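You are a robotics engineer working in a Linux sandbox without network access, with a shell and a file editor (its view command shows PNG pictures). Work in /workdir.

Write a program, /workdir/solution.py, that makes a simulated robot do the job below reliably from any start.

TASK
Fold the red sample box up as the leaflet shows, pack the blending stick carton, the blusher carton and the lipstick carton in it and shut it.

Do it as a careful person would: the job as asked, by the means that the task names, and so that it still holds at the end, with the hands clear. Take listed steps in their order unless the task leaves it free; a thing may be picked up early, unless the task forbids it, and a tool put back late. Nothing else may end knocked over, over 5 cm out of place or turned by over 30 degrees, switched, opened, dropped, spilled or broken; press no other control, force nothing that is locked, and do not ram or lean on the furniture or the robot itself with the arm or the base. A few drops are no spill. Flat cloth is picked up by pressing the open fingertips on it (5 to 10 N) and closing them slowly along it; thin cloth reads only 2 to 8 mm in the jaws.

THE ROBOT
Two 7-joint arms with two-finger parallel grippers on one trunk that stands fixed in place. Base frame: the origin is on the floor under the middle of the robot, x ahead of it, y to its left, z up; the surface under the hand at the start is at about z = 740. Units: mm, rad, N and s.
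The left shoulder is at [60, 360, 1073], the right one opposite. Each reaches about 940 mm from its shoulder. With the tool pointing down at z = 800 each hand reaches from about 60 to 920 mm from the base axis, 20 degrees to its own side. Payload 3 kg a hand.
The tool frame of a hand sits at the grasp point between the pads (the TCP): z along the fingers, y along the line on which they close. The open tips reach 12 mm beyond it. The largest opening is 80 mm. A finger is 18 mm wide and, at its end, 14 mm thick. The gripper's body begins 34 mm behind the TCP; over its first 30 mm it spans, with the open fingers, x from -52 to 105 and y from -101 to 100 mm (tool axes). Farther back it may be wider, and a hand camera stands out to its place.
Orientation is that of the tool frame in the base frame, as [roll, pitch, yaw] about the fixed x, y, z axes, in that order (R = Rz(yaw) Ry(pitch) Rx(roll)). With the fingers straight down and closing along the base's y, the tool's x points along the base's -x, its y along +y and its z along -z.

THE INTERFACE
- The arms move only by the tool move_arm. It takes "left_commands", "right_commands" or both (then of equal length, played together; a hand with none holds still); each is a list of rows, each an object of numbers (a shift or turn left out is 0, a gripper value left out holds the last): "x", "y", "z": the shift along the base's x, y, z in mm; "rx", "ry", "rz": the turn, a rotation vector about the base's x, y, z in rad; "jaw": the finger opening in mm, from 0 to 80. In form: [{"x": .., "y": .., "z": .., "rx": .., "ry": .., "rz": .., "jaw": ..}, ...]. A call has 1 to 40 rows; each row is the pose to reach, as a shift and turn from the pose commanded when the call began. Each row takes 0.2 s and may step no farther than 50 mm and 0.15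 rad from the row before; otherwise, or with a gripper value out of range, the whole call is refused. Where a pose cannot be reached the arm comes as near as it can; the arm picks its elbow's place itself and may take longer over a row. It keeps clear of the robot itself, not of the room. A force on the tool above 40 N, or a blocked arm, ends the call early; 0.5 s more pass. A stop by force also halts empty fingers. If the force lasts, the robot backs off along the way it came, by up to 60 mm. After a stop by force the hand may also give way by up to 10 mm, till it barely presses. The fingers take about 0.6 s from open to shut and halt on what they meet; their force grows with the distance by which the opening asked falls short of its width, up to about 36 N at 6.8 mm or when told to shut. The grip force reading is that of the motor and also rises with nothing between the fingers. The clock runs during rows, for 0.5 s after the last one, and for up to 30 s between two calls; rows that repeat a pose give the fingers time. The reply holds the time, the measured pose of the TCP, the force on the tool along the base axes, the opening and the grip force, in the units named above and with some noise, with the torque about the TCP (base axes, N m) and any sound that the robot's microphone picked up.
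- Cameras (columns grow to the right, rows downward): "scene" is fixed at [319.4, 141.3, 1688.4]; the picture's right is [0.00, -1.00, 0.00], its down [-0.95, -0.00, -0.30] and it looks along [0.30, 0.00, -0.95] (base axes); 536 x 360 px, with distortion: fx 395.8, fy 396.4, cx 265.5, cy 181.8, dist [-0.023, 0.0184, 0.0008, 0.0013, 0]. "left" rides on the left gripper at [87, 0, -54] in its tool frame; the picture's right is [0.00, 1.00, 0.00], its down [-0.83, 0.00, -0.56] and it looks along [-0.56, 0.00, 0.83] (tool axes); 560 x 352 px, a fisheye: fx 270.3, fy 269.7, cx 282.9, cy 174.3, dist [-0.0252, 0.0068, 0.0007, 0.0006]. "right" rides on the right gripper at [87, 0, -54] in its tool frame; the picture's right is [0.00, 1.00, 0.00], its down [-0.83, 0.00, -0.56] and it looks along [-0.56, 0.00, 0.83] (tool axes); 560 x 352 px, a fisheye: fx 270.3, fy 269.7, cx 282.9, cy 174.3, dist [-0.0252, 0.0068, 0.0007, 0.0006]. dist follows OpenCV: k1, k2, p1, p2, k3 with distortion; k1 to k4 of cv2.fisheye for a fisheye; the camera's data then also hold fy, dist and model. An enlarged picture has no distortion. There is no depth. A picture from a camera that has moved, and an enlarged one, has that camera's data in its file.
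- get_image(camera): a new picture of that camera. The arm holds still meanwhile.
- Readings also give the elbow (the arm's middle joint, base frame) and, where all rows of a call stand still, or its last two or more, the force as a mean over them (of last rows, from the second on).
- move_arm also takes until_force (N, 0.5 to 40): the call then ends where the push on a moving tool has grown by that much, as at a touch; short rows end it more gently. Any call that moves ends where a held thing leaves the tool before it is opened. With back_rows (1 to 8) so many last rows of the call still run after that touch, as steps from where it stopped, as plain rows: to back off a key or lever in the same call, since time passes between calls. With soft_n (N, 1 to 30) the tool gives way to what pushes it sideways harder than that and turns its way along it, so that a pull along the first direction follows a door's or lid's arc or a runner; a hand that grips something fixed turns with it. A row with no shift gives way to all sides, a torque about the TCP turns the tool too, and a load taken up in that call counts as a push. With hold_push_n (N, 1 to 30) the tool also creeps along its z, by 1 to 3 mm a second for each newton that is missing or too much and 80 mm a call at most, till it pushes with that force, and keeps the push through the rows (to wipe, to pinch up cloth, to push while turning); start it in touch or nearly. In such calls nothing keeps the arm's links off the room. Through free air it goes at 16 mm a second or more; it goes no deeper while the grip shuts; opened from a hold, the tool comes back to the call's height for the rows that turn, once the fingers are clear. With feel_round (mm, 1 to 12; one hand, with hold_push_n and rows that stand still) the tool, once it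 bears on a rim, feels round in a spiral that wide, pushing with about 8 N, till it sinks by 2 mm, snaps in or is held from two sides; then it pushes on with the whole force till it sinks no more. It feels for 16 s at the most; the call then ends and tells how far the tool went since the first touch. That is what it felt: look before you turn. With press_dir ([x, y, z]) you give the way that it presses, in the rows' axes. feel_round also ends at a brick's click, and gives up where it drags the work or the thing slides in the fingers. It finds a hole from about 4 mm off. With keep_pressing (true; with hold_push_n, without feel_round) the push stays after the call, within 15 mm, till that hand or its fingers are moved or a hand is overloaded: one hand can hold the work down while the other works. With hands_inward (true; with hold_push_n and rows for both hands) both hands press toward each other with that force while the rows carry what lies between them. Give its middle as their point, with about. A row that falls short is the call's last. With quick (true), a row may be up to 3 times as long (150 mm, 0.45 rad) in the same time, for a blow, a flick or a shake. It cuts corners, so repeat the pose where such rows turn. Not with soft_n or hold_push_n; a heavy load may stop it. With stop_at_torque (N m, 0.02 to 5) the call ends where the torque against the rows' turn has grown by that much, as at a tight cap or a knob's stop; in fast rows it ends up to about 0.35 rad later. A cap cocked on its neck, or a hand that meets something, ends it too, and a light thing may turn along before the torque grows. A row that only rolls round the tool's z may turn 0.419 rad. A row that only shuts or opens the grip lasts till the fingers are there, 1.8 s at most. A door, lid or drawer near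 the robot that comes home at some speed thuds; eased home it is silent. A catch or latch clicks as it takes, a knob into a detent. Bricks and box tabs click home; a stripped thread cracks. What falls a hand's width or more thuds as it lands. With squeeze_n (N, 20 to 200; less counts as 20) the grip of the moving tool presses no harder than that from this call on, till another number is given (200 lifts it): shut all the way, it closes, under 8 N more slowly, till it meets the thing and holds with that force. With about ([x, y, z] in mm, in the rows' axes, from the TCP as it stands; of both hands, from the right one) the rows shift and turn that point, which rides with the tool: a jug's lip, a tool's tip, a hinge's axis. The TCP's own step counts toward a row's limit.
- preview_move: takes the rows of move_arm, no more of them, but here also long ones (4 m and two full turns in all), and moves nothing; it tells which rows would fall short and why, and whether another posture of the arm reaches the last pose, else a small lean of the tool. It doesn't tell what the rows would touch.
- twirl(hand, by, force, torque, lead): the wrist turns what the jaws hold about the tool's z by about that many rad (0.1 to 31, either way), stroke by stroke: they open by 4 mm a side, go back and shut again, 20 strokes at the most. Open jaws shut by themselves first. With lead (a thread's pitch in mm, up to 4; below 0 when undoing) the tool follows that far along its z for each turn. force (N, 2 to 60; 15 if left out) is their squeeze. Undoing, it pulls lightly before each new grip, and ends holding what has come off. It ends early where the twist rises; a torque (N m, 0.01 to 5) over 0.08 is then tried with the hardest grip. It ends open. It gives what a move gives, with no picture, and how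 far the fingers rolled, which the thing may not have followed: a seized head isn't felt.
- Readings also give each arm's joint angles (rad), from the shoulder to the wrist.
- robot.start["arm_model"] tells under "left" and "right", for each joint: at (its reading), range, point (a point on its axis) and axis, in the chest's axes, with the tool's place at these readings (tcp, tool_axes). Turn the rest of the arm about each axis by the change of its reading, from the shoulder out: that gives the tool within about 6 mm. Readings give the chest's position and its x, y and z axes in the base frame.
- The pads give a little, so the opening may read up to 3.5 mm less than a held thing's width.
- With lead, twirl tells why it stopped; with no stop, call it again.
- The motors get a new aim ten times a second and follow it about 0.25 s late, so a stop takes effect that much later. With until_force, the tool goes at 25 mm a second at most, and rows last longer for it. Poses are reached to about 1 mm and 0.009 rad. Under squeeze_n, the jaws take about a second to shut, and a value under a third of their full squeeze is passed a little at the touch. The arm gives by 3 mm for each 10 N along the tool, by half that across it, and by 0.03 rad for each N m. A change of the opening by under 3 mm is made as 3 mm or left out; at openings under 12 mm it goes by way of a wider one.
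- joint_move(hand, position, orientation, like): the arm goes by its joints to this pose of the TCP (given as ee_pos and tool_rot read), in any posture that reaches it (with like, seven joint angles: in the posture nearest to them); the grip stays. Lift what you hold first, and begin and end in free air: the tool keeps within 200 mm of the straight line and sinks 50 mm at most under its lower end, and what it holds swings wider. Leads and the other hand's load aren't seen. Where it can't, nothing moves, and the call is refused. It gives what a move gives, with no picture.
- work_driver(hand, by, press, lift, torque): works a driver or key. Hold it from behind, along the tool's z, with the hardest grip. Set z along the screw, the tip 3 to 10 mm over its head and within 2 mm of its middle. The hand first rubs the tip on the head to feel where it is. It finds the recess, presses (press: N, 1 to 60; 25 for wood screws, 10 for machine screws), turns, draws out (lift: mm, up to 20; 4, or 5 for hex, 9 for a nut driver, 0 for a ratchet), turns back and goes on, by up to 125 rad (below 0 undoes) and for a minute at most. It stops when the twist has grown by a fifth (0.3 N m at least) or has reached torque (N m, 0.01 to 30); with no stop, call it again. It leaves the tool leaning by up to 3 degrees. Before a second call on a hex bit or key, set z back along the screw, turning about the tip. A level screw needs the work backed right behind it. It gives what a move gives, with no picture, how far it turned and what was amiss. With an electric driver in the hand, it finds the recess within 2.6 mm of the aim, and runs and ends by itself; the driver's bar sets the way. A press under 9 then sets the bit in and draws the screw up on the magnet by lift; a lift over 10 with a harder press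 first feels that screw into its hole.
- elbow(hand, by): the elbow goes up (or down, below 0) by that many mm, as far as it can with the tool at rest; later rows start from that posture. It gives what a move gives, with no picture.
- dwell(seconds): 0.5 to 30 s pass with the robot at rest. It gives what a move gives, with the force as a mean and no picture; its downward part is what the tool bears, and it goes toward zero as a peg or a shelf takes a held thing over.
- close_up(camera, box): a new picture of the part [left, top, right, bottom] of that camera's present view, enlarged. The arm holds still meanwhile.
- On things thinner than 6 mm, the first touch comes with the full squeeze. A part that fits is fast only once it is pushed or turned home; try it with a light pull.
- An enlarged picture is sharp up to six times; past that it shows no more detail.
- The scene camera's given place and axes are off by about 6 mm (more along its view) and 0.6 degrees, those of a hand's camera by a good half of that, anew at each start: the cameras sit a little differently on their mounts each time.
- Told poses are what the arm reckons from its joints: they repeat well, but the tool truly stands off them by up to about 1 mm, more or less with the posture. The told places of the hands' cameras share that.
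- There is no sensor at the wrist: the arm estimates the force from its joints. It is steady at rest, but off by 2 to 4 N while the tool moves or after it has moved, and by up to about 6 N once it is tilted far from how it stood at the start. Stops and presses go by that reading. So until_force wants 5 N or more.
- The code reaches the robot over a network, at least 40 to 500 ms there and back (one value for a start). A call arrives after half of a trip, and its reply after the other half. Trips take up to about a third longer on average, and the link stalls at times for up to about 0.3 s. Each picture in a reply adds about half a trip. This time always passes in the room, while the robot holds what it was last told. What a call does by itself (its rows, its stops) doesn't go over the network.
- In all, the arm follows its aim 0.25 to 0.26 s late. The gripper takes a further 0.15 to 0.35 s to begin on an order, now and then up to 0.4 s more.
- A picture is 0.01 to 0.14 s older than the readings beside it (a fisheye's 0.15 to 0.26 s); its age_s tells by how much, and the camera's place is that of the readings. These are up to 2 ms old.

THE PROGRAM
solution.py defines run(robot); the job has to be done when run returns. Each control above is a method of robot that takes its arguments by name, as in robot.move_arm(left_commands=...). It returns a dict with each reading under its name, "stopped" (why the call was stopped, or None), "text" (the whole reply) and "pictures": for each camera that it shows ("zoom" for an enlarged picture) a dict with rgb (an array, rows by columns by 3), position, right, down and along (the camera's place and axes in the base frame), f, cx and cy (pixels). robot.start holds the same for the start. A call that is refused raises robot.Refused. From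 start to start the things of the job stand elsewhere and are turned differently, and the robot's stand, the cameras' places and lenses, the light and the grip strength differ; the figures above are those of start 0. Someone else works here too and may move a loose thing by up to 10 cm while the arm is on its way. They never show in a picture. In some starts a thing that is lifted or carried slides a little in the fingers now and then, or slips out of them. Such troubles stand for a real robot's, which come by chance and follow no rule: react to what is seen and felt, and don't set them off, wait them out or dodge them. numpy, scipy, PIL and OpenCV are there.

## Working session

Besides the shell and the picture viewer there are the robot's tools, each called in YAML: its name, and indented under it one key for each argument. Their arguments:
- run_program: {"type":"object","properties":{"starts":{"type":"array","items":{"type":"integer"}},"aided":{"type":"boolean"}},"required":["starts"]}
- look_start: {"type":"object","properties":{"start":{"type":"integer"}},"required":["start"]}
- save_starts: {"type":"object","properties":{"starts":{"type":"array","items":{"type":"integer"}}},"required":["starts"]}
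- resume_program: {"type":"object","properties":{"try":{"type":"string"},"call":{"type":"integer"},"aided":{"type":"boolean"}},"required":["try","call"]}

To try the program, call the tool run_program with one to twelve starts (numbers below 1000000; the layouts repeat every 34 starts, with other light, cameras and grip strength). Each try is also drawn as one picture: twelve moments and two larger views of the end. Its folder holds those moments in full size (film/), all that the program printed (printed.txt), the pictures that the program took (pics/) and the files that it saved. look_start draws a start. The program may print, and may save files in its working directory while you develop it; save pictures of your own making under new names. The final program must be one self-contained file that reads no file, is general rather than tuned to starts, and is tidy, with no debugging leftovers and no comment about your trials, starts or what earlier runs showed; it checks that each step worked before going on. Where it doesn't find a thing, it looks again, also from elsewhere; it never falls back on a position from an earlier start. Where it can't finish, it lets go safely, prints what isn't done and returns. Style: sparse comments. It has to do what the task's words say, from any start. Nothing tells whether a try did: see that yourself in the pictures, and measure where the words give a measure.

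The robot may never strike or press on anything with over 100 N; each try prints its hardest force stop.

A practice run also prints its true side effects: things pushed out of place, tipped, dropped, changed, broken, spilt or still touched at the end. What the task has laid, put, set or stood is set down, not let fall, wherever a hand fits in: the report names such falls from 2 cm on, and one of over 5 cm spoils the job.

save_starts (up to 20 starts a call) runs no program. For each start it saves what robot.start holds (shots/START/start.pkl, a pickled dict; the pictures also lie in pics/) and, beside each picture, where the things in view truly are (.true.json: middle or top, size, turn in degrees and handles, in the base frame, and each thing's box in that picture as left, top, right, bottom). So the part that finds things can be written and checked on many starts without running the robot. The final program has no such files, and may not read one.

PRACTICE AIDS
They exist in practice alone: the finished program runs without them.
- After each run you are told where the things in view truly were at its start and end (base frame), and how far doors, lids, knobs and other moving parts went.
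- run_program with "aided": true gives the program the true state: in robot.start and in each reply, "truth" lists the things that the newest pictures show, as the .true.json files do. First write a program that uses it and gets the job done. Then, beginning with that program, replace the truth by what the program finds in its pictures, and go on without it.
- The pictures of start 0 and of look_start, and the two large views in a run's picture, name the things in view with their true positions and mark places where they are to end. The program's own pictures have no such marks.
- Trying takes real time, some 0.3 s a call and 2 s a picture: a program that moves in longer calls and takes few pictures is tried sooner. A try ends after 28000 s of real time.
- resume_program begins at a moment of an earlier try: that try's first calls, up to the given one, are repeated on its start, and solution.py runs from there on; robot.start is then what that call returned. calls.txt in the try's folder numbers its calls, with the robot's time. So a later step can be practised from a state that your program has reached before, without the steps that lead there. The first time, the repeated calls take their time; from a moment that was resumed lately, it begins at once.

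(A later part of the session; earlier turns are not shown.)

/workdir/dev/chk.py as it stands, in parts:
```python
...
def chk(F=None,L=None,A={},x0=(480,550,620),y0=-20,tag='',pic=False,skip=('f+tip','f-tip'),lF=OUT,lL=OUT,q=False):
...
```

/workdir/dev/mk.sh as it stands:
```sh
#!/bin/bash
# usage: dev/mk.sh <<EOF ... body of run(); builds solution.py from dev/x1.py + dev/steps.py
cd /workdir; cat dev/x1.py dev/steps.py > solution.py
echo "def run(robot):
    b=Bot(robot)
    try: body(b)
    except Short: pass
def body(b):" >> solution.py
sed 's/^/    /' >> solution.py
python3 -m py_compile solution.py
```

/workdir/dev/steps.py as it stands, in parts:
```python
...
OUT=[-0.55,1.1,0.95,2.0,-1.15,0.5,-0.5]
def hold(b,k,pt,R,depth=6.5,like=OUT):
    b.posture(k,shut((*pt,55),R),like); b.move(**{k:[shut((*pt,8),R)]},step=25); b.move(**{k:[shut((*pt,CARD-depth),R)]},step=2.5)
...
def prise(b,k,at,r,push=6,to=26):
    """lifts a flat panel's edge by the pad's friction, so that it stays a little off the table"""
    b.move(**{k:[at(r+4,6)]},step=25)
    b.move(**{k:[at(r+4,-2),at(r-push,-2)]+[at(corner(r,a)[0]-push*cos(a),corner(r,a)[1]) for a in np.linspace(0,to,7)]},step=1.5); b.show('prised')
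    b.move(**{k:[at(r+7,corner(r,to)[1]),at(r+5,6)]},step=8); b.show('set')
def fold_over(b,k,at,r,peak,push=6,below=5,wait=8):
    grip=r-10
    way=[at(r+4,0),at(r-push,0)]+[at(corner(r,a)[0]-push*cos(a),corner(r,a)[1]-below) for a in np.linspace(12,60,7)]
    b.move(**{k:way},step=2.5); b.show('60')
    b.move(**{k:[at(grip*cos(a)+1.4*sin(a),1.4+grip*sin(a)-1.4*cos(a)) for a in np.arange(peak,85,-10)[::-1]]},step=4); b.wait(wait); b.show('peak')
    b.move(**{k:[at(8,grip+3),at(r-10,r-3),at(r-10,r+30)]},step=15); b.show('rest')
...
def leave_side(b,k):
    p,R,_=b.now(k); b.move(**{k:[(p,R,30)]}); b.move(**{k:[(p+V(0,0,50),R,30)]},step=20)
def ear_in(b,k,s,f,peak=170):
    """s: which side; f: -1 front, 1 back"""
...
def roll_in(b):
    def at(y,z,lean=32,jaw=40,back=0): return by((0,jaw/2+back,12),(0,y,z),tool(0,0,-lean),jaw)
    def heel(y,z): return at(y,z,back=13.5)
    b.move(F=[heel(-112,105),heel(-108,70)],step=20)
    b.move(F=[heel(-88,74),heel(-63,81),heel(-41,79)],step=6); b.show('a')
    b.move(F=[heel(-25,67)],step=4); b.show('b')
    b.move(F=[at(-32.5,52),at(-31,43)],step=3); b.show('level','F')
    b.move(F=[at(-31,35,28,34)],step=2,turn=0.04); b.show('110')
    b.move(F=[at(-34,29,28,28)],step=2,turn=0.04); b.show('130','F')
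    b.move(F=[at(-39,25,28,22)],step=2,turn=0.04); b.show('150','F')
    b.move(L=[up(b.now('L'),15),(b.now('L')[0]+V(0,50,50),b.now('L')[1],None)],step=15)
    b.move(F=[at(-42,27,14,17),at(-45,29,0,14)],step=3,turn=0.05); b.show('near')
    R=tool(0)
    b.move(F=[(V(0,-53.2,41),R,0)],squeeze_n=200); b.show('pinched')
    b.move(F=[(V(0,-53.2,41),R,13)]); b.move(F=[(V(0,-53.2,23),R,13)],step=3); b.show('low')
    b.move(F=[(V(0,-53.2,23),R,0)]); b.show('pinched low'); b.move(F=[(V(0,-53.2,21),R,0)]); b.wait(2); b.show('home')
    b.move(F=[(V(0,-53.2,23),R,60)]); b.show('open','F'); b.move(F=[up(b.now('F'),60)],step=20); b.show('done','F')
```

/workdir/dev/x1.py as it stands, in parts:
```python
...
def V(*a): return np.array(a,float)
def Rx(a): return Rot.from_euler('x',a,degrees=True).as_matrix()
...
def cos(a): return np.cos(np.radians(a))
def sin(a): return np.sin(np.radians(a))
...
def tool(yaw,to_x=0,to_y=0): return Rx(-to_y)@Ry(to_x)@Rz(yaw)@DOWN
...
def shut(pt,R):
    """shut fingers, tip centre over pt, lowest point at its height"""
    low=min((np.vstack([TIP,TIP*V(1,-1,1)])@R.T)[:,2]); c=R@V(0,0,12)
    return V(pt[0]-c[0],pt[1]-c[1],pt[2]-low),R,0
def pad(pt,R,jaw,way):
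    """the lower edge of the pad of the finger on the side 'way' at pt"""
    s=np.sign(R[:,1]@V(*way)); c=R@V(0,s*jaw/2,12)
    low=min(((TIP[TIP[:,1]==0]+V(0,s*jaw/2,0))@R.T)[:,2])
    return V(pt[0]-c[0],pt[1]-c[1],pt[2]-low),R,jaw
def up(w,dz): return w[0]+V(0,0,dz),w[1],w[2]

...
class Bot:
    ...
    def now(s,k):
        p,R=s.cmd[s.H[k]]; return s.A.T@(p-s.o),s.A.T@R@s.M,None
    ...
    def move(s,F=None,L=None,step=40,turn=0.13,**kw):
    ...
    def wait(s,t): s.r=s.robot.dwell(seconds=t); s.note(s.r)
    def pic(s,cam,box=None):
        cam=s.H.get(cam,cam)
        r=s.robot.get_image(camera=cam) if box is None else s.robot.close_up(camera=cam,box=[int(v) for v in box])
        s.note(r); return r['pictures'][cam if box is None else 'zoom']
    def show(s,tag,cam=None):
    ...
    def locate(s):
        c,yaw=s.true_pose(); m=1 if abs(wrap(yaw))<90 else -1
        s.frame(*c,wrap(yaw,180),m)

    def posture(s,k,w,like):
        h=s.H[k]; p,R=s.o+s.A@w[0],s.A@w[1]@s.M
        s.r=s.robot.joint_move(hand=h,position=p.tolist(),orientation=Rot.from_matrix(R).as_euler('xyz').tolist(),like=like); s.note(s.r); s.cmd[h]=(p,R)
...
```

```bash
cd /workdir && cat dev/model.py | head -90
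```

```text
import numpy as np, cv2, itertools
from scipy.spatial import ConvexHull, cKDTree
from scipy.spatial.transform import Rotation as Rot
def Rz(a): return Rot.from_euler('z',a,degrees=True).as_matrix()
def Ry(a): return Rot.from_euler('y',a,degrees=True).as_matrix()
def Rx(a): return Rot.from_euler('x',a,degrees=True).as_matrix()
DOWN=np.diag([-1.,1,-1])
def V(*a): return np.array(a,float)
def cyl(r,z0,z1,c=(0,0)): return np.array([(c[0]+r*np.cos(a),c[1]+r*np.sin(a),z) for a in np.arange(12)*np.pi/6 for z in (z0,z1)])
def hand_parts(w):
    P={}
    for s,n in ((1,'f+'),(-1,'f-')):
        pts=[(x,y,z) for x in (-9,9) for y,z in ((0,9),(14.5,9),(0,-6))]+[(x,y,12) for x in (-6,6) for y in (0,13.5)]
        P[n+'tip']=np.array([(x,s*(y+w/2),z) for x,y,z in pts])
        pts=[(x,y,z) for x in (-9,9) for y,z in ((7,9),(14.5,9))]+[(x,y,z) for x in (-10.5,10.5) for y,z in ((26.4,-24),(26.4,-36),(4,-24),(4,-36))]
        P[n]=np.array([(x,s*(y+w/2),z) for x,y,z in pts])
    P['body']=np.array([(sx*x,sy*y,z) for sx in (-1,1) for sy in (-1,1) for x,y,z in ((19,100,-34),(22,102,-45),(27,100,-92),(32,40,-100),(32,30,-126))])
    Rc=np.array([[0,1,0],[-.83,0,-.56],[-.56,0,.83]]).T
    P['cam']=np.array([V(87,0,-54)+Rc@V(x,y,z) for x in (-14,14) for y in (-14,14) for z in (-24,2)])
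    P['stalk']=np.array([(x,y,z+dz) for x,z in ((30,-92),(92,-68)) for y in (-5,5) for dz in (-5,5)])
    P['block']=np.array([(x,y,z) for x in (-53,-24) for y in (-17,17) for z in (-84,-46)])
    P['l7']=cyl(45,-100,-157)
    P['knob']=np.vstack([cyl(22,-108,-150,(45,-45)),cyl(30,-108,-150)])
    P['l6']=cyl(56,-157,-275)
    return P
def hand(p,R,w): return {k:v@R.T+p for k,v in hand_parts(w).items()}
T=2.8
def mirror(p): return [(-x,y) for x,y in p]
_side=[(91.5,-53.2),(134.7,-53.2),(134.7,53.2),(91.5,53.2)]
_fe=[(94.5,-53.2),(94.5,-107.5),(123,-107.5),(133,-88),(133,-53.2)]
_be=[(94.5,53.2),(133,53.2),(133,83),(123,102.5),(94.5,102.5)]
_w=[(86.8,105),(93,106.5),(100,111),(108,120),(116,132),(122,144),(122,182),(86.8,195.5)]
PANELS={'base':(None,None,None,[(-91.5,-56.5),(91.5,-56.5),(91.5,56.5),(-91.5,56.5)]),
'rs':('base',(91.5,0),(0,-1),_side),'ls':('base',(-91.5,0),(0,1),mirror(_side)),
'rfe':('rs',(0,-53.2),(-1,0),_fe),'lfe':('ls',(0,-53.2),(-1,0),mirror(_fe)),
'rbe':('rs',(0,53.2),(1,0),_be),'lbe':('ls',(0,53.2),(1,0),mirror(_be)),
'fw':('base',(0,-56.5),(-1,0),[(-92.7,-56.5),(-92.7,-99.5),(92.7,-99.5),(92.7,-56.5)]),
'wt':('fw',(0,-99.5),(-1,0),[(-88.5,-99.5),(-88.5,-106.2),(88.5,-106.2),(88.5,-99.5)]),
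'iw':('wt',(0,-106.2),(-1,0),[(-88.5,-106.2),(-86,-146),(-66,-149),(66,-149),(86,-146),(88.5,-106.2)]),
'bw':('base',(0,56.5),(1,0),[(-91.5,56.5),(91.5,56.5),(91.5,99.7),(-91.5,99.7)]),
'l':('bw',(0,99.7),(1,0),[(-87.5,99.7),(87.5,99.7),(87.5,202.9),(-87.5,202.9)]),
'lf':('l',(0,202.9),(1,0),[(-82,202.9),(82,202.9),(71,237),(-71,237)]),
'rlw':('l',(86.8,0),(0,-1),_w),'llw':('l',(-86.8,0),(0,1),mirror(_w))}
def tf(name,A):
    par,piv,ax,_=PANELS[name]
    if par is None: return np.eye(3),np.zeros(3)
    R0,t0=tf(par,A); R=Rot.from_rotvec(V(*ax,0)*np.radians(A.get(name,0))).as_matrix(); c=V(*piv,T/2)
    return R0@R,R0@(c-R@c)+t0
def box(A):
    o={}
    for n,(_,_,_,poly) in PANELS.items():
        R,t=tf(n,A); o[n]=np.array([(x,y,z) for x,y in poly for z in (0,T)])@R.T+t
    return o
def dist(A,B,it=60):
    """GJK-like distance of two convex hulls (0 when they meet)"""
    from scipy.optimize import nnls
    D=(A[:,None]-B[None]).reshape(-1,3)
    k=1e3
    w,_=nnls(np.vstack([D.T,k*np.ones(len(D))]),V(0,0,0,k),maxiter=2000)
    return float(np.linalg.norm(w@D/w.sum()))
def clear(H,G,lim=25):
    o=[]
    for a,A in H.items():
        for b,B in G.items():
            if np.linalg.norm(np.maximum(0,np.maximum(A.min(0)-B.max(0),B.min(0)-A.max(0))))>lim: continue
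            d=dist(A,B)
            if d<lim: o.append((round(d,1),a,b))
    return sorted(o)
def at(pt,R,local=(0,0,12)): return V(*pt)-R@V(*local)
def draw(sets,views=((0,0),(90,0),(0,90),(35,30)),S=1.3,size=420,c=(0,0,80)):
    ims=[]
    for az,el in views:
        M=Rx(el-90)@Rz(-az); im=np.full((size,size,3),255,np.uint8); faces=[]
        for parts,col in sets:
            for P in parts.values():
                Q=(P-V(*c))@M.T; h=ConvexHull(Q)
                for s,e in zip(h.simplices,h.equations):
                    if e[2]>0: faces.append((Q[s],e,col))
        zb=np.full((size,size),-1e9); Y,X=np.mgrid[:size,:size]; X=(X-size/2)/S; Y=(size/2-Y)/S
        for q,e,col in faces:
            if e[2]<1e-3: continue
            m=np.zeros((size,size),np.uint8); cv2.fillConvexPoly(m,np.round(np.c_[q[:,0]*S+size/2,size/2-q[:,1]*S]).astype(np.int32),1)
            ii=np.nonzero(m); z=np.clip(-(e[3]+e[0]*X[ii]+e[1]*Y[ii])/e[2],q[:,2].min(),q[:,2].max()); k=z>zb[ii]; ii=(ii[0][k],ii[1][k]); zb[ii]=z[k]
            im[ii]=np.array(col)*(0.55+0.45*abs(e[:3]@V(.3,.5,.81)))
        ed=(np.abs(cv2.Laplacian(np.clip(zb,-500,500),cv2.CV_64F))>3); im[ed]=im[ed]//2
        ims.append(im)
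    return np.hstack(ims)
RED,GREY,BLUE=(60,60,230),(200,200,200),(240,190,140)
```

View /workdir/pics/leaf.png

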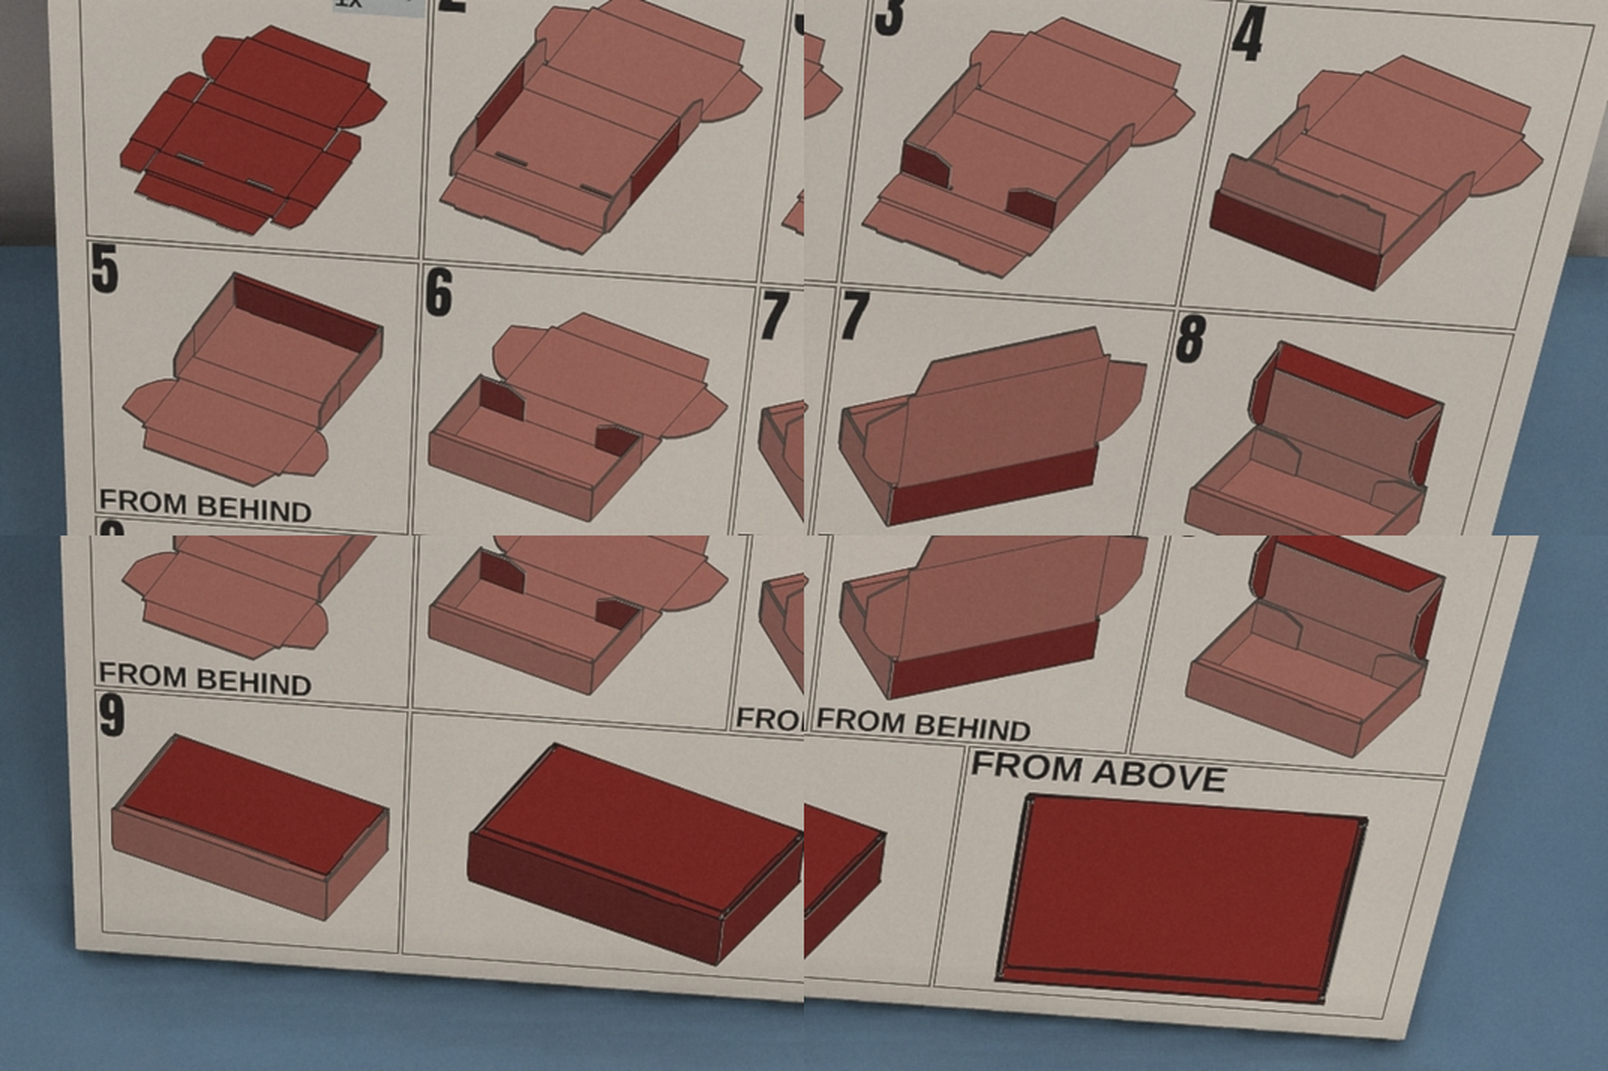

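```bash
cd /workdir && cat > /tmp/c.py <<'EOF'
import sys; sys.path.insert(0,'/workdir/dev')
from chk import *
import chk as C
from x1 import V
O=[-0.55,1.1,0.95,2.0,-1.15,0.5,-0.5]
def ck(**k): chk(lF=O,lL=O,x0=(500,600),y0=-30,**k)
def by(local,pt,R,jaw=0): return V(*pt)-R@V(*local),R,jaw
A=dict(rs=90,ls=90,rfe=90,lfe=90,fw=90,wt=80,iw=100)
def ear(a,s,f=1,z=20,r=31):
    off=1.4+21.5*abs(cos(a))+10*abs(sin(a))
    return shut((s*(91.5-r*sin(a)+off*cos(a)),f*(53.2+r*cos(a)+off*sin(a)),z),tool(-90*f,0,13*f))
for s in (1,-1):
    ck(F=shut((0,-53,44),tool(90,0,-20)),L=ear(170,s),A=A,tag=f'ear{s}')
A.update(rbe=90,lbe=90)
for s in (1,-1):
  for ly in (0,-10):
    F=shut((-45*s,111,3),tool(90,0,ly))
    for d,z in ((35,1.5),(0,25),(-25,12)):
        ck(F=F,L=pad((s*(86.8+d),172,z),tool(-90,2.7*s,0),60,(s,0,0)),A=A,tag=f'wing{s} {ly} {d}')
EOF
python3 /tmp/c.py
```

```text
ear1 |500: Fm0.7 Lm0.7 [(33.2,block,block)]|600: Fm0.6 Lm0.5 [(33.2,block,block)] |F low66cam[(2.0,f+,wt),(2.0,f-,wt),(2.9,f+,fw)] |L low54cam[(4.7,f+,rs)]
ear-1 |500: Fm0.7 Lm0.8 [(33.2,block,block)]|600: Fm0.6 Lm0.7 [(33.2,block,block)] |F low66cam[(2.0,f+,wt),(2.0,f-,wt),(2.9,f+,fw)] |L low54cam[(4.7,f-,ls)]
wing1 0 35 |500: Fm0.7 Lm0.7 [(0.0,l6b,l5a)]|600: Fm0.6 Lm0.6 [(0.0,l6b,l5a)] |F low49body[(3.2,f+,l),(3.2,f-,l),(3.9,f+,bw)] |L low44body[(4.9,f-,l),(7.1,f+,rlw)]
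wing1 0 0 |500: Fm0.7 Lm0.8 [(0.0,block,body)]|600: Fm0.6 Lm0.7 [(0.0,block,body)] |F low49body[(3.2,f+,l),(3.2,f-,l),(3.9,f+,bw)] |L low68body[]
wing1 0 -25 |500: Fm0.7 Lm0.8 [(0.0,block,body)]|600: Fm0.6 Lm0.7 [(0.0,block,body)] |F low49body[(3.2,f+,l),(3.2,f-,l),(3.9,f+,bw)] |L low55body[]
wing1 -10 35 |500: Fm0.7 Lm0.7 [(20.5,l6b,l5a)]|600: Fm0.6 Lm0.6 [(2.5,l6b,l5a)] |F low43cam[(2.6,f+,l),(2.6,f-,l),(3.3,f+,bw)] |L low44body[(4.9,f-,l),(7.1,f+,rlw)]
wing1 -10 0 |500: Fm0.7 Lm0.8 [(0.0,block,body)]|600: Fm0.6 Lm0.7 [(0.0,block,body)] |F low43cam[(2.6,f+,l),(2.6,f-,l),(3.3,f+,bw)] |L low68body[]
wing1 -10 -25 |500: Fm0.7 Lm0.8 [(0.0,block,body)]|600: Fm0.6 Lm0.7 [(0.0,block,body)] |F low43cam[(2.6,f+,l),(2.6,f-,l),(3.3,f+,bw)] |L low55body[]
wing-1 0 35 |500: Fm0.6 Lm0.5 [(2.2,body,body)]|600: Fm0.4 Lm0.8 [(0.0,l5a,l6b)] |F low49body[(3.2,f+,l),(3.2,f-,l),(3.9,f+,bw)] |L low44body[(4.9,f+,l),(7.1,f-,llw)]
wing-1 0 0 |500: Fm0.6 Lm0.6 [(0.0,block,body)]|600: Fm0.4 Lm0.8 [(0.0,block,body)] |F low49body[(3.2,f+,l),(3.2,f-,l),(3.9,f+,bw)] |L low68body[]
wing-1 0 -25 |500: Fm0.6 Lm0.7 [(0.0,block,body)]|600: Fm0.4 Lm0.8 [(0.0,block,body)] |F low49body[(3.2,f+,l),(3.2,f-,l),(3.9,f+,bw)] |L low55body[]
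wing-1 -10 35 |500: Fm0.6 Lm0.5 [(20.6,body,block)]|600: Fm0.4 Lm0.8 [(20.6,body,block)] |F low43cam[(2.6,f+,l),(2.6,f-,l),(3.3,f+,bw)] |L low44body[(4.9,f+,l),(7.1,f-,llw)]
wing-1 -10 0 |500: Fm0.6 Lm0.6 [(0.0,block,body)]|600: Fm0.4 Lm0.8 [(0.0,block,body)] |F low43cam[(2.6,f+,l),(2.6,f-,l),(3.3,f+,bw)] |L low68body[]
wing-1 -10 -25 |500: Fm0.6 Lm0.7 [(0.0,block,body)]|600: Fm0.4 Lm0.8 [(0.0,block,body)] |F low43cam[(2.6,f+,l),(2.6,f-,l),(3.3,f+,bw)] |L low55body[]
```

```bash
cd /workdir && cat dev/arm.py | head -60; cat > /tmp/c.py <<'EOF'
import sys; sys.path.insert(0,'/workdir/dev')
from chk import *
import chk as C
from x1 import V
O=[-0.55,1.1,0.95,2.0,-1.15,0.5,-0.5]
def ck(**k): chk(lF=O,lL=O,x0=(500,560,620),y0=-30,**k)
A=dict(rs=90,ls=90,rfe=90,lfe=90,fw=90,wt=80,iw=100,rbe=90,lbe=90)
print('near=F')
for x,z in ((135,2),(65,12)):
    ck(F=shut((-55,130,3),tool(0,-15,0)),L=shut((x,165,z),tool(180,20,0)),A=A,tag=f'far {x}',q=x==135)
    ck(F=shut((-x,158,z),tool(0,-20,0)),L=shut((55,180,3),tool(180,15,0)),A=A,tag=f'near {x}',q=x==135)
print('L holds at far end')
for s in (1,-1):
    for d,z in ((35,1.5),(-25,12)):
        for y in (194,212):
            ck(L=shut((-40*s,y,3),tool(-90,0,25)),F=pad((s*(86.8+d),152,z),tool(90,2.7*s,0),60,(s,0,0)),A=A,tag=f'wing{s} {y} {d}')
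EOF
python3 /tmp/c.py
```

```text
from model import *
import pickle
AM=pickle.load(open('/workdir/shots/0/start.pkl','rb'))['arm_model']
CH=V(0,0,1073)
def rot(a,t):
    K=np.array([[0,-a[2],a[1]],[a[2],0,-a[0]],[-a[1],a[0],0]]); return np.eye(3)+np.sin(t)*K+(1-np.cos(t))*K@K
def fk(h,q):
    m=AM[h]; R=np.eye(3); t=np.zeros(3); P=[];A=[]
    for p,a,d in zip(m['point'],m['axis'],np.array(q)-m['at']):
        p=V(*p); a=V(*a); a/=np.linalg.norm(a); P.append(R@p+t+CH); A.append(R@a)
        Ri=rot(a,d); t=t+R@(p-Ri@p); R=R@Ri
    return R@m['tcp']+t+CH,R@np.array(m['tool_axes']).T,np.array(P),np.array(A)
Q0=V(0.1,0,0.0,2.3,0,0.85,0.1)
def ik(h,p,R,q=None,it=60,pull=0.15):
    lo,hi=np.array(AM[h]['range']).T
    q=Q0.copy() if q is None else np.array(q,float)
    for i in range(it):
        t,Rt,P,A=fk(h,q); e=np.r_[(p-t)/300,Rot.from_matrix(R@Rt.T).as_rotvec()]
        J=np.vstack([np.cross(A,t-P).T/300,A.T]); Ji=J.T@np.linalg.inv(J@J.T+1e-4*np.eye(6))
        g=-(q-(lo+hi)/2)/((hi-lo)/2); g=g*np.abs(g)**4*2; g[2]+=-q[2]*0.5
        dq=Ji@e+(np.eye(7)-Ji@J)@g*(pull if i<it-8 else 0); dq*=min(1,0.3/np.abs(dq).max()); q=np.clip(q+dq,lo,hi)
    return q,np.linalg.norm(e[:3])*300,np.degrees(np.linalg.norm(e[3:])),np.minimum(q-lo,hi-q).min()
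def tube(a,b,r):
    d=(b-a)/np.linalg.norm(b-a); u=np.cross(d,V(.3,.5,.8)); u/=np.linalg.norm(u); v=np.cross(d,u)
    return np.array([c+r*(u*np.cos(t)+v*np.sin(t)) for c in (a,b) for t in np.arange(10)*np.pi/5])
def links(h,q):
    t,R,P,A=fk(h,q); W=P[5]; s=A[5]*(-1 if h=='left' else 1); f=A[4]*(-1 if h=='left' else 1); z=R[:,2]
    return {'l6b':np.vstack([tube(W-s*47,W+s*50,48),tube(t-z*160,t-z*285,48)]),'l5a':tube(W+s*40,W+s*128,50),
            'l5b':np.vstack([tube(W+s*70,W+s*128,40),tube(W-f*190,W-f*260,56)]),'l4':tube(W-f*260,P[3],60),'l3':tube(P[3]-A[3]*100,P[3]+A[3]*100,58)}
def full(h,p,R,w,q=None):
    if q is None:
        q=Q0.copy(); yaw=np.arctan2(-R[1,0],-R[0,0]); q0=ik(h,p,DOWN)[0]
        best=None
        for k in (0,1,-1):
            q=q0.copy(); q[6]+= (yaw+2*np.pi*k)*(1 if h=='left' else -1); q[6]=np.clip(q[6],-3.6,2.0); r=ik(h,p,R,q)
            if best is None or (r[1]+r[2]-r[3])<(best[1]+best[2]-best[3]): best=r
            if best[1]<1 and best[3]>0.3: break
        r=best
    else: r=ik(h,p,R,q)
    H=hand(p,R,w); del H['l6']
    if h=='left': H['knob']=(hand_parts(w)['knob']*V(1,-1,1))@R.T+p
    H.update(links(h,r[0])); return H,r
if __name__=='__main__':
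    for h,p,q in (('left',V(426.3,560,1051.8),[-0.22,-0.386,-0.267,2.513,-0.117,1.004,-0.405]),('right',V(417.5,-390.3,1054.6),[0.117,-0.586,-0.192,2.672,-0.12,1.049,0.016])):
        print(fk(h,q)[0].round(1),ik(h,p,DOWN)[0].round(2),q)
    s=pickle.load(open('/workdir/shots/0/start.pkl','rb'))
    import sys; from topdown import project
    pic=s['pictures']['scene']; im=cv2.resize(pic['rgb'][...,::-1],None,fx=2.5,fy=2.5)
    for h in ('left','right'):
        q=s[h+'_joint angles']; t,R,_,_=fk(h,q); H=hand(t,R,80); del H['l6']; H.update(links(h,q))
        if h=='left': H['knob']=(hand_parts(80)['knob']*V(1,-1,1))@R.T+t
        for k,P in H.items(): cv2.polylines(im,[cv2.convexHull(((project(pic,P)+.5)*2.5).astype(np.int32))],True,(0,200,255) if k[0]=='l' else (255,0,0),1)
    cv2.imwrite('/workdir/pics/m.png',im)
near=F
far 135 |500: Fm0.2[0.08,0.93,0.83,1.98,-1.43,0.78,1.85] Lm0.4[-0.46,1.31,1.08,1.52,-0.97,1.34,-2.32] []|560: Fm0.4[0.11,0.96,0.76,1.84,-1.35,0.76,1.69] Lm0.3[-0.3,1.4,1.06,1.17,-0.95,1.45,-2.45] []|620: Fm0.5[0.13,1.02,0.71,1.68,-1.26,0.75,1.53] L!!m0.1[0.28,1.56,0.3,0.21,-0.2,1.66,-2.86] [(3.6,l6b,l5b)] |F low34cam[(1.2,body,lbe),(2.3,f+,l),(2.3,f-,l)] |L low24cam[]
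near 135 |500: F!!m0.0[0.13,0.98,0.94,2.06,-1.61,0.95,2.08] Lm0.6[-0.65,1.17,1.09,1.94,-1.07,1.13,-2.15] []|560: Fm0.1[0.12,0.99,0.89,1.95,-1.57,0.9,1.98] Lm0.5[-0.56,1.24,1.07,1.72,-1.03,1.21,-2.25] []|620: Fm0.2[0.13,1.02,0.83,1.83,-1.52,0.85,1.85] Lm0.4[-0.44,1.31,1.05,1.44,-1.01,1.3,-2.37] [] |F low24cam[] |L low34cam[(2.3,f+,l),(2.3,f-,l)]
far 65 |500: Fm0.2 Lm0.5 [(46.3,l6b,l5a)]|560: Fm0.4 Lm0.4 [(38.7,l6b,l5a)]|620: Fm0.5 Lm0.4 [(35.5,l6b,l5a)] |F low34cam[(1.2,body,lbe),(2.3,f+,l),(2.3,f-,l)] |L low34cam[]
near 65 |500: Fm0.1 Lm0.6 [(35.8,l6b,l5a)]|560: Fm0.3 Lm0.5 [(28.6,l6b,l5a)]|620: Fm0.4 Lm0.4 [(25.1,l6b,l5a)] |F low34cam[] |L low34cam[(2.3,f+,l),(2.3,f-,l)]
L holds at far end
wing1 194 35 |500: Fm0.5 Lm0.6 [(15.6,block,body)]|560: Fm0.3 Lm0.7 [(15.6,block,body)]|620: F!!m0.2 Lm0.6 [(15.6,block,body)] |F low44body[(4.9,f+,l),(7.1,f-,rlw)] |L low16cam[(1.7,f+,l),(1.7,f+,lf),(1.7,f-,l)]
wing1 212 35 |500: Fm0.5 Lm0.6 [(19.3,block,body)]|560: Fm0.3 Lm0.7 [(19.3,block,body)]|620: F!!m0.2 Lm0.6 [(19.3,block,body)] |F low44body[(4.9,f+,l),(7.1,f-,rlw)] |L low16cam[(1.7,f+,lf),(1.7,f-,lf)]
wing1 194 -25 |500: Fm0.6 Lm0.6 [(0.0,block,body)]|560: Fm0.5 Lm0.7 [(0.0,block,body)]|620: Fm0.3 Lm0.6 [(0.0,block,body)] |F low55body[] |L low16cam[(1.7,f+,l),(1.7,f+,lf),(1.7,f-,l)]
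wing1 212 -25 |500: Fm0.6 Lm0.6 [(11.8,block,body)]|560: Fm0.5 Lm0.7 [(11.8,block,body)]|620: Fm0.3 Lm0.6 [(11.8,block,body)] |F low55body[] |L low16cam[(1.7,f+,lf),(1.7,f-,lf)]
wing-1 194 35 |500: Fm0.7 Lm0.6 [(15.6,block,body)]|560: Fm0.7 Lm0.5 [(15.6,block,body)]|620: Fm0.6 Lm0.5 [(13.8,l6b,l5a)] |F low44body[(4.9,f-,l),(7.1,f+,llw)] |L low16cam[(1.7,f+,l),(1.7,f+,lf),(1.7,f-,l)]
wing-1 212 35 |500: Fm0.7 Lm0.6 [(19.3,block,body)]|560: Fm0.7 Lm0.5 [(19.3,block,body)]|620: Fm0.6 Lm0.5 [(19.3,block,body)] |F low44body[(4.9,f-,l),(7.1,f+,llw)] |L low16cam[(1.7,f+,lf),(1.7,f-,lf)]
wing-1 194 -25 |500: Fm0.7 Lm0.6 [(0.0,block,body)]|560: Fm0.6 Lm0.5 [(0.0,block,body)]|620: Fm0.5 Lm0.5 [(0.0,block,body)] |F low55body[] |L low16cam[(1.7,f+,l),(1.7,f+,lf),(1.7,f-,l)]
wing-1 212 -25 |500: Fm0.7 Lm0.6 [(11.8,block,body)]|560: Fm0.6 Lm0.5 [(11.8,block,body)]|620: Fm0.5 Lm0.5 [(11.8,block,body)] |F low55body[] |L low16cam[(1.7,f+,lf),(1.7,f-,lf)]
```

```bash
cd /workdir && python3 - <<'EOF'
s=open('dev/steps.py').read()
i=s.index("    b.move(F=[at(-39,25,28,22)]")
s=s[:i]+'''    b.move(L=[up(b.now('L'),12),shut((0,125,70),tool(-90,0,25))],step=15)
    def snug(y,z,lean,slack): return at(y,z,lean,(y+57.9)/cos(lean)+slack)
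    b.move(F=[snug(-31,27,20,2),snug(-30,22,0,1),snug(-31,9,0,1)],step=2.5,turn=0.06); b.show('low')
    def low(lean): return by((0,0,12),(0,-52.5,9),tool(0,0,lean))
    b.move(F=[low(0)],squeeze_n=200,step=1.5)
    for _ in range(6):
        b.move(F=[low(5),low(-3),low(0)],turn=0.04); w=b.r[b.H['F']+'_gripper_width']; b.show(f'pinch {w}')
        if w<11.5: break
        b.wait(2)
    p,R,_=b.now('F'); b.move(F=[(p,R,60)]); b.move(F=[up(b.now('F'),60)],step=20); b.show('rolled','F')
def back_ears(b):
    R=tool(90,0,-20); b.posture('F',shut((0,-50,80),R),OUT); b.move(F=[shut((0,-47,52),R)],step=15); b.move(F=[shut((0,-47,39.5),R)],step=2.5); b.show('held')
    for s in (1,-1): ear_in(b,'L',s,1)
    b.move(F=[up(b.now('F'),40)],step=15)
def wing_in(b,s,peak=165):
    b.move(F=[shut((0,-20,120),tool(90,0,-10))])
    hold(b,'L',(-30*s,193),tool(-90,0,25))
    def at(d,z):
        k=np.clip((28-d)/28,0,1)
        return pad((s*(87+d),154-12*k,z),tool(90,2.7*s,-10*k),60,(s,0,0))
    b.posture('F',at(41,55),OUT); b.pic('F')
    prise(b,'F',at,35); fold_over(b,'F',at,35,peak)
    b.move(L=[up(b.now('L'),60)],F=[up(b.now('F'),30)],step=15)
'''
open('dev/steps.py','w').write(s)
EOF
dev/mk.sh <<'EOF'
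b.pic('F'); b.locate()
p,R,_=b.now('F'); b.move(F=[(p,R,60)]); b.show('open','F'); b.move(F=[up(b.now('F'),60)],step=20); b.show('done','F')
b.locate(); back_ears(b); b.pic('L'); b.locate()
for s in (1,-1): wing_in(b,s)
b.show('end','F')
EOF
```

```text
(no output)
```

resume_program:
  try: "042_start30"
  call: 130
  aided: true

```text
start 30: the program ran to its end; ended at 379 s after 51 calls; force stops 0; side effects: none; picture: runs/043_start30/film.png
truly, at the start (base frame, mm): red sample box middle [597.0, -58.0, 741.0], turned -93.0 degrees; blending stick carton middle [604.0, 255.0, 750.0], turned -19.0 degrees; red sample box inside top [599.0, -58.0, 743.0], turned -93.0 degrees; blusher carton middle [673.0, -306.0, 749.0], turned -168.0 degrees; lipstick carton middle [579.0, -345.0, 751.0], turned 42.0 degrees; red sample box left front ear middle [523.0, 59.0, 741.0], turned to -0.0 degrees (shut 90.0, open 0.0); red sample box left side middle [603.0, 55.0, 741.0], turned to 0.0 degrees (shut 90.0, open 0.0); gold applicator head middle [607.0, 344.0, 762.0], turned -78.0 degrees; red sample box right front ear middle [511.0, -167.0, 741.0], turned to -0.0 degrees (shut 90.0, open 0.0); red sample box left back ear middle [680.0, 51.0, 741.0], turned to 0.0 degrees (shut 90.0, open 0.0); red sample box right side middle [592.0, -171.0, 741.0], turned to 0.0 degrees (shut 90.0, open 0.0); gold applicator head middle [688.0, 347.0, 762.0], turned -96.0 degrees; gold applicator head middle [605.0, 408.0, 762.0], turned -91.0 degrees; red sample box front wall middle [519.0, -54.0, 741.0], turned to -0.0 degrees (shut 90.0, open 0.0); red sample box wall top middle [494.0, -53.0, 741.0], turned to -0.0 degrees (shut 90.0, open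 0.0); red sample box left lid wing middle [756.0, 36.0, 741.0], turned to 0.0 degrees (shut 90.0, open 0.0)
truly, at the end (base frame, mm): red sample box middle [535.0, -22.0, 742.0], turned 6.0 degrees; blending stick carton middle [604.0, 255.0, 750.0], turned -19.0 degrees; red sample box inside top [535.0, -21.0, 743.0], turned 6.0 degrees; blusher carton middle [673.0, -306.0, 749.0], turned -168.0 degrees; lipstick carton middle [579.0, -345.0, 751.0], turned 42.0 degrees; red sample box lid flap middle [514.0, 196.0, 742.0], turned to 0.8 degrees (shut 90.0, open 0.0); red sample box lid middle [520.0, 128.0, 742.0], turned to -0.0 degrees (shut 90.0, open 0.0); red sample box right lid wing middle [605.0, 139.0, 757.0], turned to 95.0 degrees (shut 90.0, open 0.0); red sample box left lid wing middle [435.0, 122.0, 757.0], turned to 96.6 degrees (shut 90.0, open 0.0); red sample box left back ear middle [462.0, 24.0, 763.0], turned to 89.8 degrees (shut 90.0, open 0.0); red sample box back wall middle [527.0, 56.0, 742.0], turned to -0.1 degrees (shut 90.0, open 0.0); red sample box right back ear middle [596.0, 36.0, 763.0], turned to 93.1 degrees (shut 90.0, open 0.0); red sample box left side middle [443.0, -31.0, 763.0], turned to 88.8 degrees (shut 90.0, open 0.0); red sample box right side middle [626.0, -14.0, 763.0], turned to 90.3 degrees (shut 90.0, open 0.0); gold applicator head middle [688.0, 347.0, 762.0], turned -96.0 degrees; red sample box wall top middle [540.0, -76.0, 785.0], turned to 79.9 degrees (shut 90.0, open 0.0)
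truly, parts that move: red sample box left front ear turns from 90 (shut) to 0 (open) degrees: -0 at the start, -0 to 90 on the way, 89.5 at the end; red sample box left side turns from 90 (shut) to 0 (open) degrees: 0 at the start, 0 to 90.2 on the way, 88.8 at the end; red sample box right front ear turns from 90 (shut) to 0 (open) degrees: -0 at the start, -0 to -0 on the way, -0 at the end; red sample box left back ear turns from 90 (shut) to 0 (open) degrees: 0 at the start, -19.5 to 157.5 on the way, 89.8 at the end; red sample box right side turns from 90 (shut) to 0 (open) degrees: 0 at the start, 0 to 90.4 on the way, 90.3 at the end; red sample box front wall turns from 90 (shut) to 0 (open) degrees: -0 at the start, -0 to 90.6 on the way, 89.4 at the end; red sample box wall top turns from 90 (shut) to 0 (open) degrees: -0 at the start, -0 to 80.1 on the way, 79.9 at the end; red sample box left lid wing turns from 90 (shut) to 0 (open) degrees: 0 at the start, 0 to 162.6 on the way, 96.6 at the end
[open] F:e[0,0,0]F[1,1,0] L:e[0,0,0]F[1,1,0] fw=89 iw=99 lbe=-20 lfe=90 ls=89 rbe=-13 rs=89 wt=80 box[0,0,2] 1 t0
[done] F:e[0,-1,-1]F[3,0,0] fw=89 iw=99 lbe=-20 lfe=90 ls=89 rbe=-13 rs=89 wt=80 box[0,0,2] 1 t0
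[held] F:e[0,1,5]F[-3,-2,15] L:e[0,0,0]F[1,0,0] fw=90 iw=99 lfe=90 ls=89 rbe=-13 rs=89 wt=80 box[1,7,1] 5 t0
[ear peak] F:e[1,1,5]F[-1,-1,15] fw=90 iw=99 lbe=-20 lfe=90 ls=89 rbe=163 rs=90 wt=80 box[2,7,1] 5 t0
[ear rest] F:e[1,1,5]F[-1,-1,15] L:e[-1,0,0]F[1,0,-1] fw=90 iw=99 lbe=-20 lfe=90 ls=89 rbe=93 rs=90 wt=80 box[2,7,2] 5 t0
[ear peak] F:e[1,1,5]F[-1,0,14] L:e[0,0,0]F[2,1,0] fw=90 iw=99 lbe=158 lfe=90 ls=89 rbe=93 rs=90 wt=80 box[2,7,1] 5 t0
[ear rest] F:e[1,1,5]F[0,0,14] L:e[-1,0,0]F[1,1,-1] fw=90 iw=99 lbe=90 lfe=90 ls=89 rbe=93 rs=90 wt=80 box[2,7,1] 5 t0
[prised] F:e[3,-1,0]F[10,0,-2] L:e[0,-2,8]F[-2,1,23] iw=99 lbe=90 ls=89 rbe=93 rlw=25 rs=90 box[-2,-1,2] 5 t0
[set] F:e[0,0,0]F[2,1,0] L:e[0,-2,8]F[-2,1,22] lbe=90 ls=89 rbe=93 rlw=7 rs=90 box[-2,-1,2] 5 t0
[60] F:e[0,0,0]F[5,3,1] L:e[-1,-2,8]F[-1,-2,22] iw=99 lbe=90 ls=89 rbe=93 rlw=59 rs=90 box[-6,-2,2] 4 t0
[peak] F:e[0,0,2]F[2,2,2] L:e[0,-2,8]F[-1,-2,22] iw=99 lbe=90 ls=89 rbe=93 rlw=160 rs=90 wt=80 box[-6,-2,2] 3 t0
[rest] F:e[-1,0,0]F[1,2,-1] L:e[0,-2,8]F[0,-1,22] lbe=90 ls=89 rbe=93 rlw=95 rs=90 wt=80 box[-6,-2,2] 3 t0
[prised] F:e[-5,1,-1]F[-7,-1,0] L:e[2,0,8]F[7,1,19] iw=99 lbe=90 llw=23 ls=89 rbe=93 rlw=95 rs=90 box[-3,-1,2] 4 t1
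[set] L:e[2,0,8]F[6,2,20] iw=99 lbe=90 llw=6 ls=89 rbe=93 rlw=95 rs=90 box[-3,-2,2] 4 t0
[60] F:e[-2,1,0]F[-3,3,-1] L:e[2,-1,7]F[7,-1,19] iw=99 lbe=90 llw=59 ls=89 rbe=93 rlw=95 rs=90 box[3,-3,2] 5 t0
[peak] F:e[0,1,1]F[0,4,2] L:e[2,-1,7]F[6,-1,20] iw=99 lbe=90 llw=163 ls=89 rbe=93 rlw=95 rs=90 wt=80 box[3,-3,2] 6 t0
[rest] F:e[0,0,0]F[2,2,0] L:e[2,-1,7]F[6,-1,20] lbe=90 llw=97 ls=89 rbe=93 rlw=95 rs=90 wt=80 box[3,-3,2] 6 t0
[end] F:e[0,0,-1]F[1,1,0] L:e[0,0,0]F[2,0,-1] lbe=90 llw=97 ls=89 rbe=93 rlw=95 rs=90 wt=80 box[2,-2,2] 6 t0
```

```bash
cd /workdir; tail -2 runs/043_start30/calls.txt; cat > /tmp/c.py <<'EOF'
import sys; sys.path.insert(0,'/workdir/dev')
from chk import *
from x1 import V
O=[-0.55,1.1,0.95,2.0,-1.15,0.5,-0.5]
def ck(y0=-50,**k): chk(lF=O,lL=O,x0=(500,600),y0=y0,**k)
def by(local,pt,R,jaw=0): return V(*pt)-R@V(*local),R,jaw
A=dict(rs=90,ls=90,rfe=90,lfe=90,fw=90,wt=80,iw=100,rbe=90,lbe=90,rlw=95,llw=95)
p,R=V(-92.5,20,31),tool(90,0,-30); pv=V(0,203,1.4)
for a in (0,30,52):
    T=Rx(-a); ck(F=(pv+T@(p-pv),T@R,3),L=shut((-10,218,3),tool(-90,0,25)),tag=f'lift{a}',A=A if a==0 else {})
for y,z,l in ((232,7,18),(205,22,25),(172,14,25)):
    ck(F=shut((-20,142,3),tool(90,0,-22)),L=by((-9,0,9),(35,y,z),tool(-90,0,l)),A=A,tag=f'flap{y}')
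A['lf']=103
for bw,l,u in ((90,0,85),(90,30,70),(90,60,50),(90,88,50)):
    A.update(bw=bw,l=l); pt=V(0,56.5-u*sin(l)+1.4*cos(l),44.6+u*cos(l)+1.4*sin(l))
    ck(F=shut((0,-47,46),tool(90,0,-30)),L=by((-9,0,9) if l<60 else (0,0,14),pt,tool(-90,0,25)),A=A,tag=f'close{l}')
EOF
python3 /tmp/c.py
```

```text
180 378.8 s move_arm
181 378.9 s get_image
lift0 |500: Fm0.6 Lm0.6 []|600: Fm0.6 Lm0.6 [] |F low21cam[(3.3,f-,ls),(5.3,f+,ls),(6.3,body,ls)] |L low16cam[(1.7,f+,lf),(1.7,f-,lf)]
lift30 |500: Fm0.7 Lm0.6 []|600: Fm0.9 Lm0.6 [] |F low153body[] |L low16cam[]
lift52 |500: Fm1.0 Lm0.6 []|600: Fm0.9 Lm0.6 [] |F low187block[] |L low16cam[]
flap232 |500: Fm0.6 Lm0.7 [(43.6,block,block)]|600: Fm0.5 Lm0.6 [(43.6,block,block)] |F low21cam[(1.9,f+,l),(1.9,f-,l)] |L low25cam[(2.4,f+,lf),(2.4,f-,lf)]
flap205 |500: Fm0.6 Lm0.7 [(30.3,block,block)]|600: Fm0.5 Lm0.5 [(30.3,block,block)] |F low21cam[(1.9,f+,l),(1.9,f-,l)] |L low25cam[]
flap172 |500: Fm0.6 Lm0.6 [(15.8,block,body)]|600: Fm0.5 Lm0.5 [(15.8,block,body)] |F low21cam[(1.9,f+,l),(1.9,f-,l)] |L low17cam[(3.6,f+,l),(3.6,f-,l)]
close0 |500: Fm0.7 Lm0.8 []|600: Fm0.5 Lm0.6 [] |F low49cam[(1.2,f+,wt),(1.2,f-,wt),(2.7,f+,fw)] |L low133cam[(0.0,f+,l),(0.0,f-,l),(7.4,f+,lf)]
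close30 |500: Fm0.7 Lm0.7 []|600: Fm0.5 Lm0.6 [] |F low49cam[(1.2,f+,wt),(1.2,f-,wt),(2.7,f+,fw)] |L low109cam[(0.0,f+,l),(0.0,f-,l)]
close60 |500: Fm0.7 Lm0.7 [(29.4,block,block)]|600: Fm0.5 Lm0.6 [(29.4,block,block)] |F low49cam[(0.5,f+,lf),(0.5,f-,lf),(1.2,f+,wt)] |L low83cam[(4.2,f+,l),(4.2,f-,l)]
close88 |500: Fm0.7 Lm0.7 [(14.1,block,block)]|600: Fm0.5 Lm0.5 [(14.1,block,block)] |F low49cam[(1.2,f+,wt),(1.2,f-,wt),(2.7,f+,fw)] |L low60cam[(1.1,f+,l),(1.1,f-,l)]
```

```bash
cd /workdir && cat >> dev/steps.py <<'EOF'
def tip_up(b,k,y,angle,wait=3):
    p,R,_=b.now(k); pivot=V(0,y,1.4)
    def at(a): T=Rx(-np.sign(y)*a); return pivot+T@(p-pivot),T@R,None
    b.move(**{k:[at(a) for a in np.linspace(0,angle,10)]},turn=0.08,step=20); b.wait(wait); b.show('tipped')
    b.move(**{k:[at(a) for a in np.linspace(angle,0,10)]},turn=0.1,step=20)
def flap_in(b):
    hold(b,'L',(-10,217),tool(-90,0,25),5)
    R=tool(90,0,-28); p=V(-92.5,20,31)
    b.posture('F',(p+V(0,0,45),R,40),OUT); b.move(F=[(p+V(0,0,45),R,40)]); b.move(F=[(p,R,40)],step=15); b.move(F=[(p,R,0)],squeeze_n=200)
    tip_up(b,'F',203,52); b.show('down')
    b.move(L=[up(b.now('L'),25),shut((0,300,60),tool(-90,0,25))],step=15); b.show('free')
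    tip_up(b,'F',56.5,42); leave_side(b,'F'); b.show('let go','F'); b.locate()
    R=tool(90,0,-22)
    b.move(F=[shut((-20,100,110),R)]); b.posture('F',shut((-20,138,70),R),OUT); b.move(F=[shut((-20,142,8),R)],step=8); b.move(F=[shut((-20,142,-3),R)],step=2.5); b.show('held','F')
    def at(y,z,lean=20): return by((-9,0,9),(35,y,z),tool(-90,0,lean))
    b.move(L=[at(250,40),at(245,9)],step=15)
    b.move(L=[at(232,9),at(225,14),at(213,20)],step=2.5); b.show('60')
    b.move(L=[at(200,24,25),at(186,27,25),at(176,22,25),at(173,14,25)],step=3); b.wait(8); b.show('peak')
    b.move(L=[at(180,30,25),at(215,30,25),at(260,50,25)],step=15); b.show('rest')
    b.move(F=[up(b.now('F'),70)],step=10); b.show('end','F')
EOF
dev/mk.sh <<'EOF'
b.pic('F'); b.locate(); flap_in(b)
EOF
```

```text
(no output)
```

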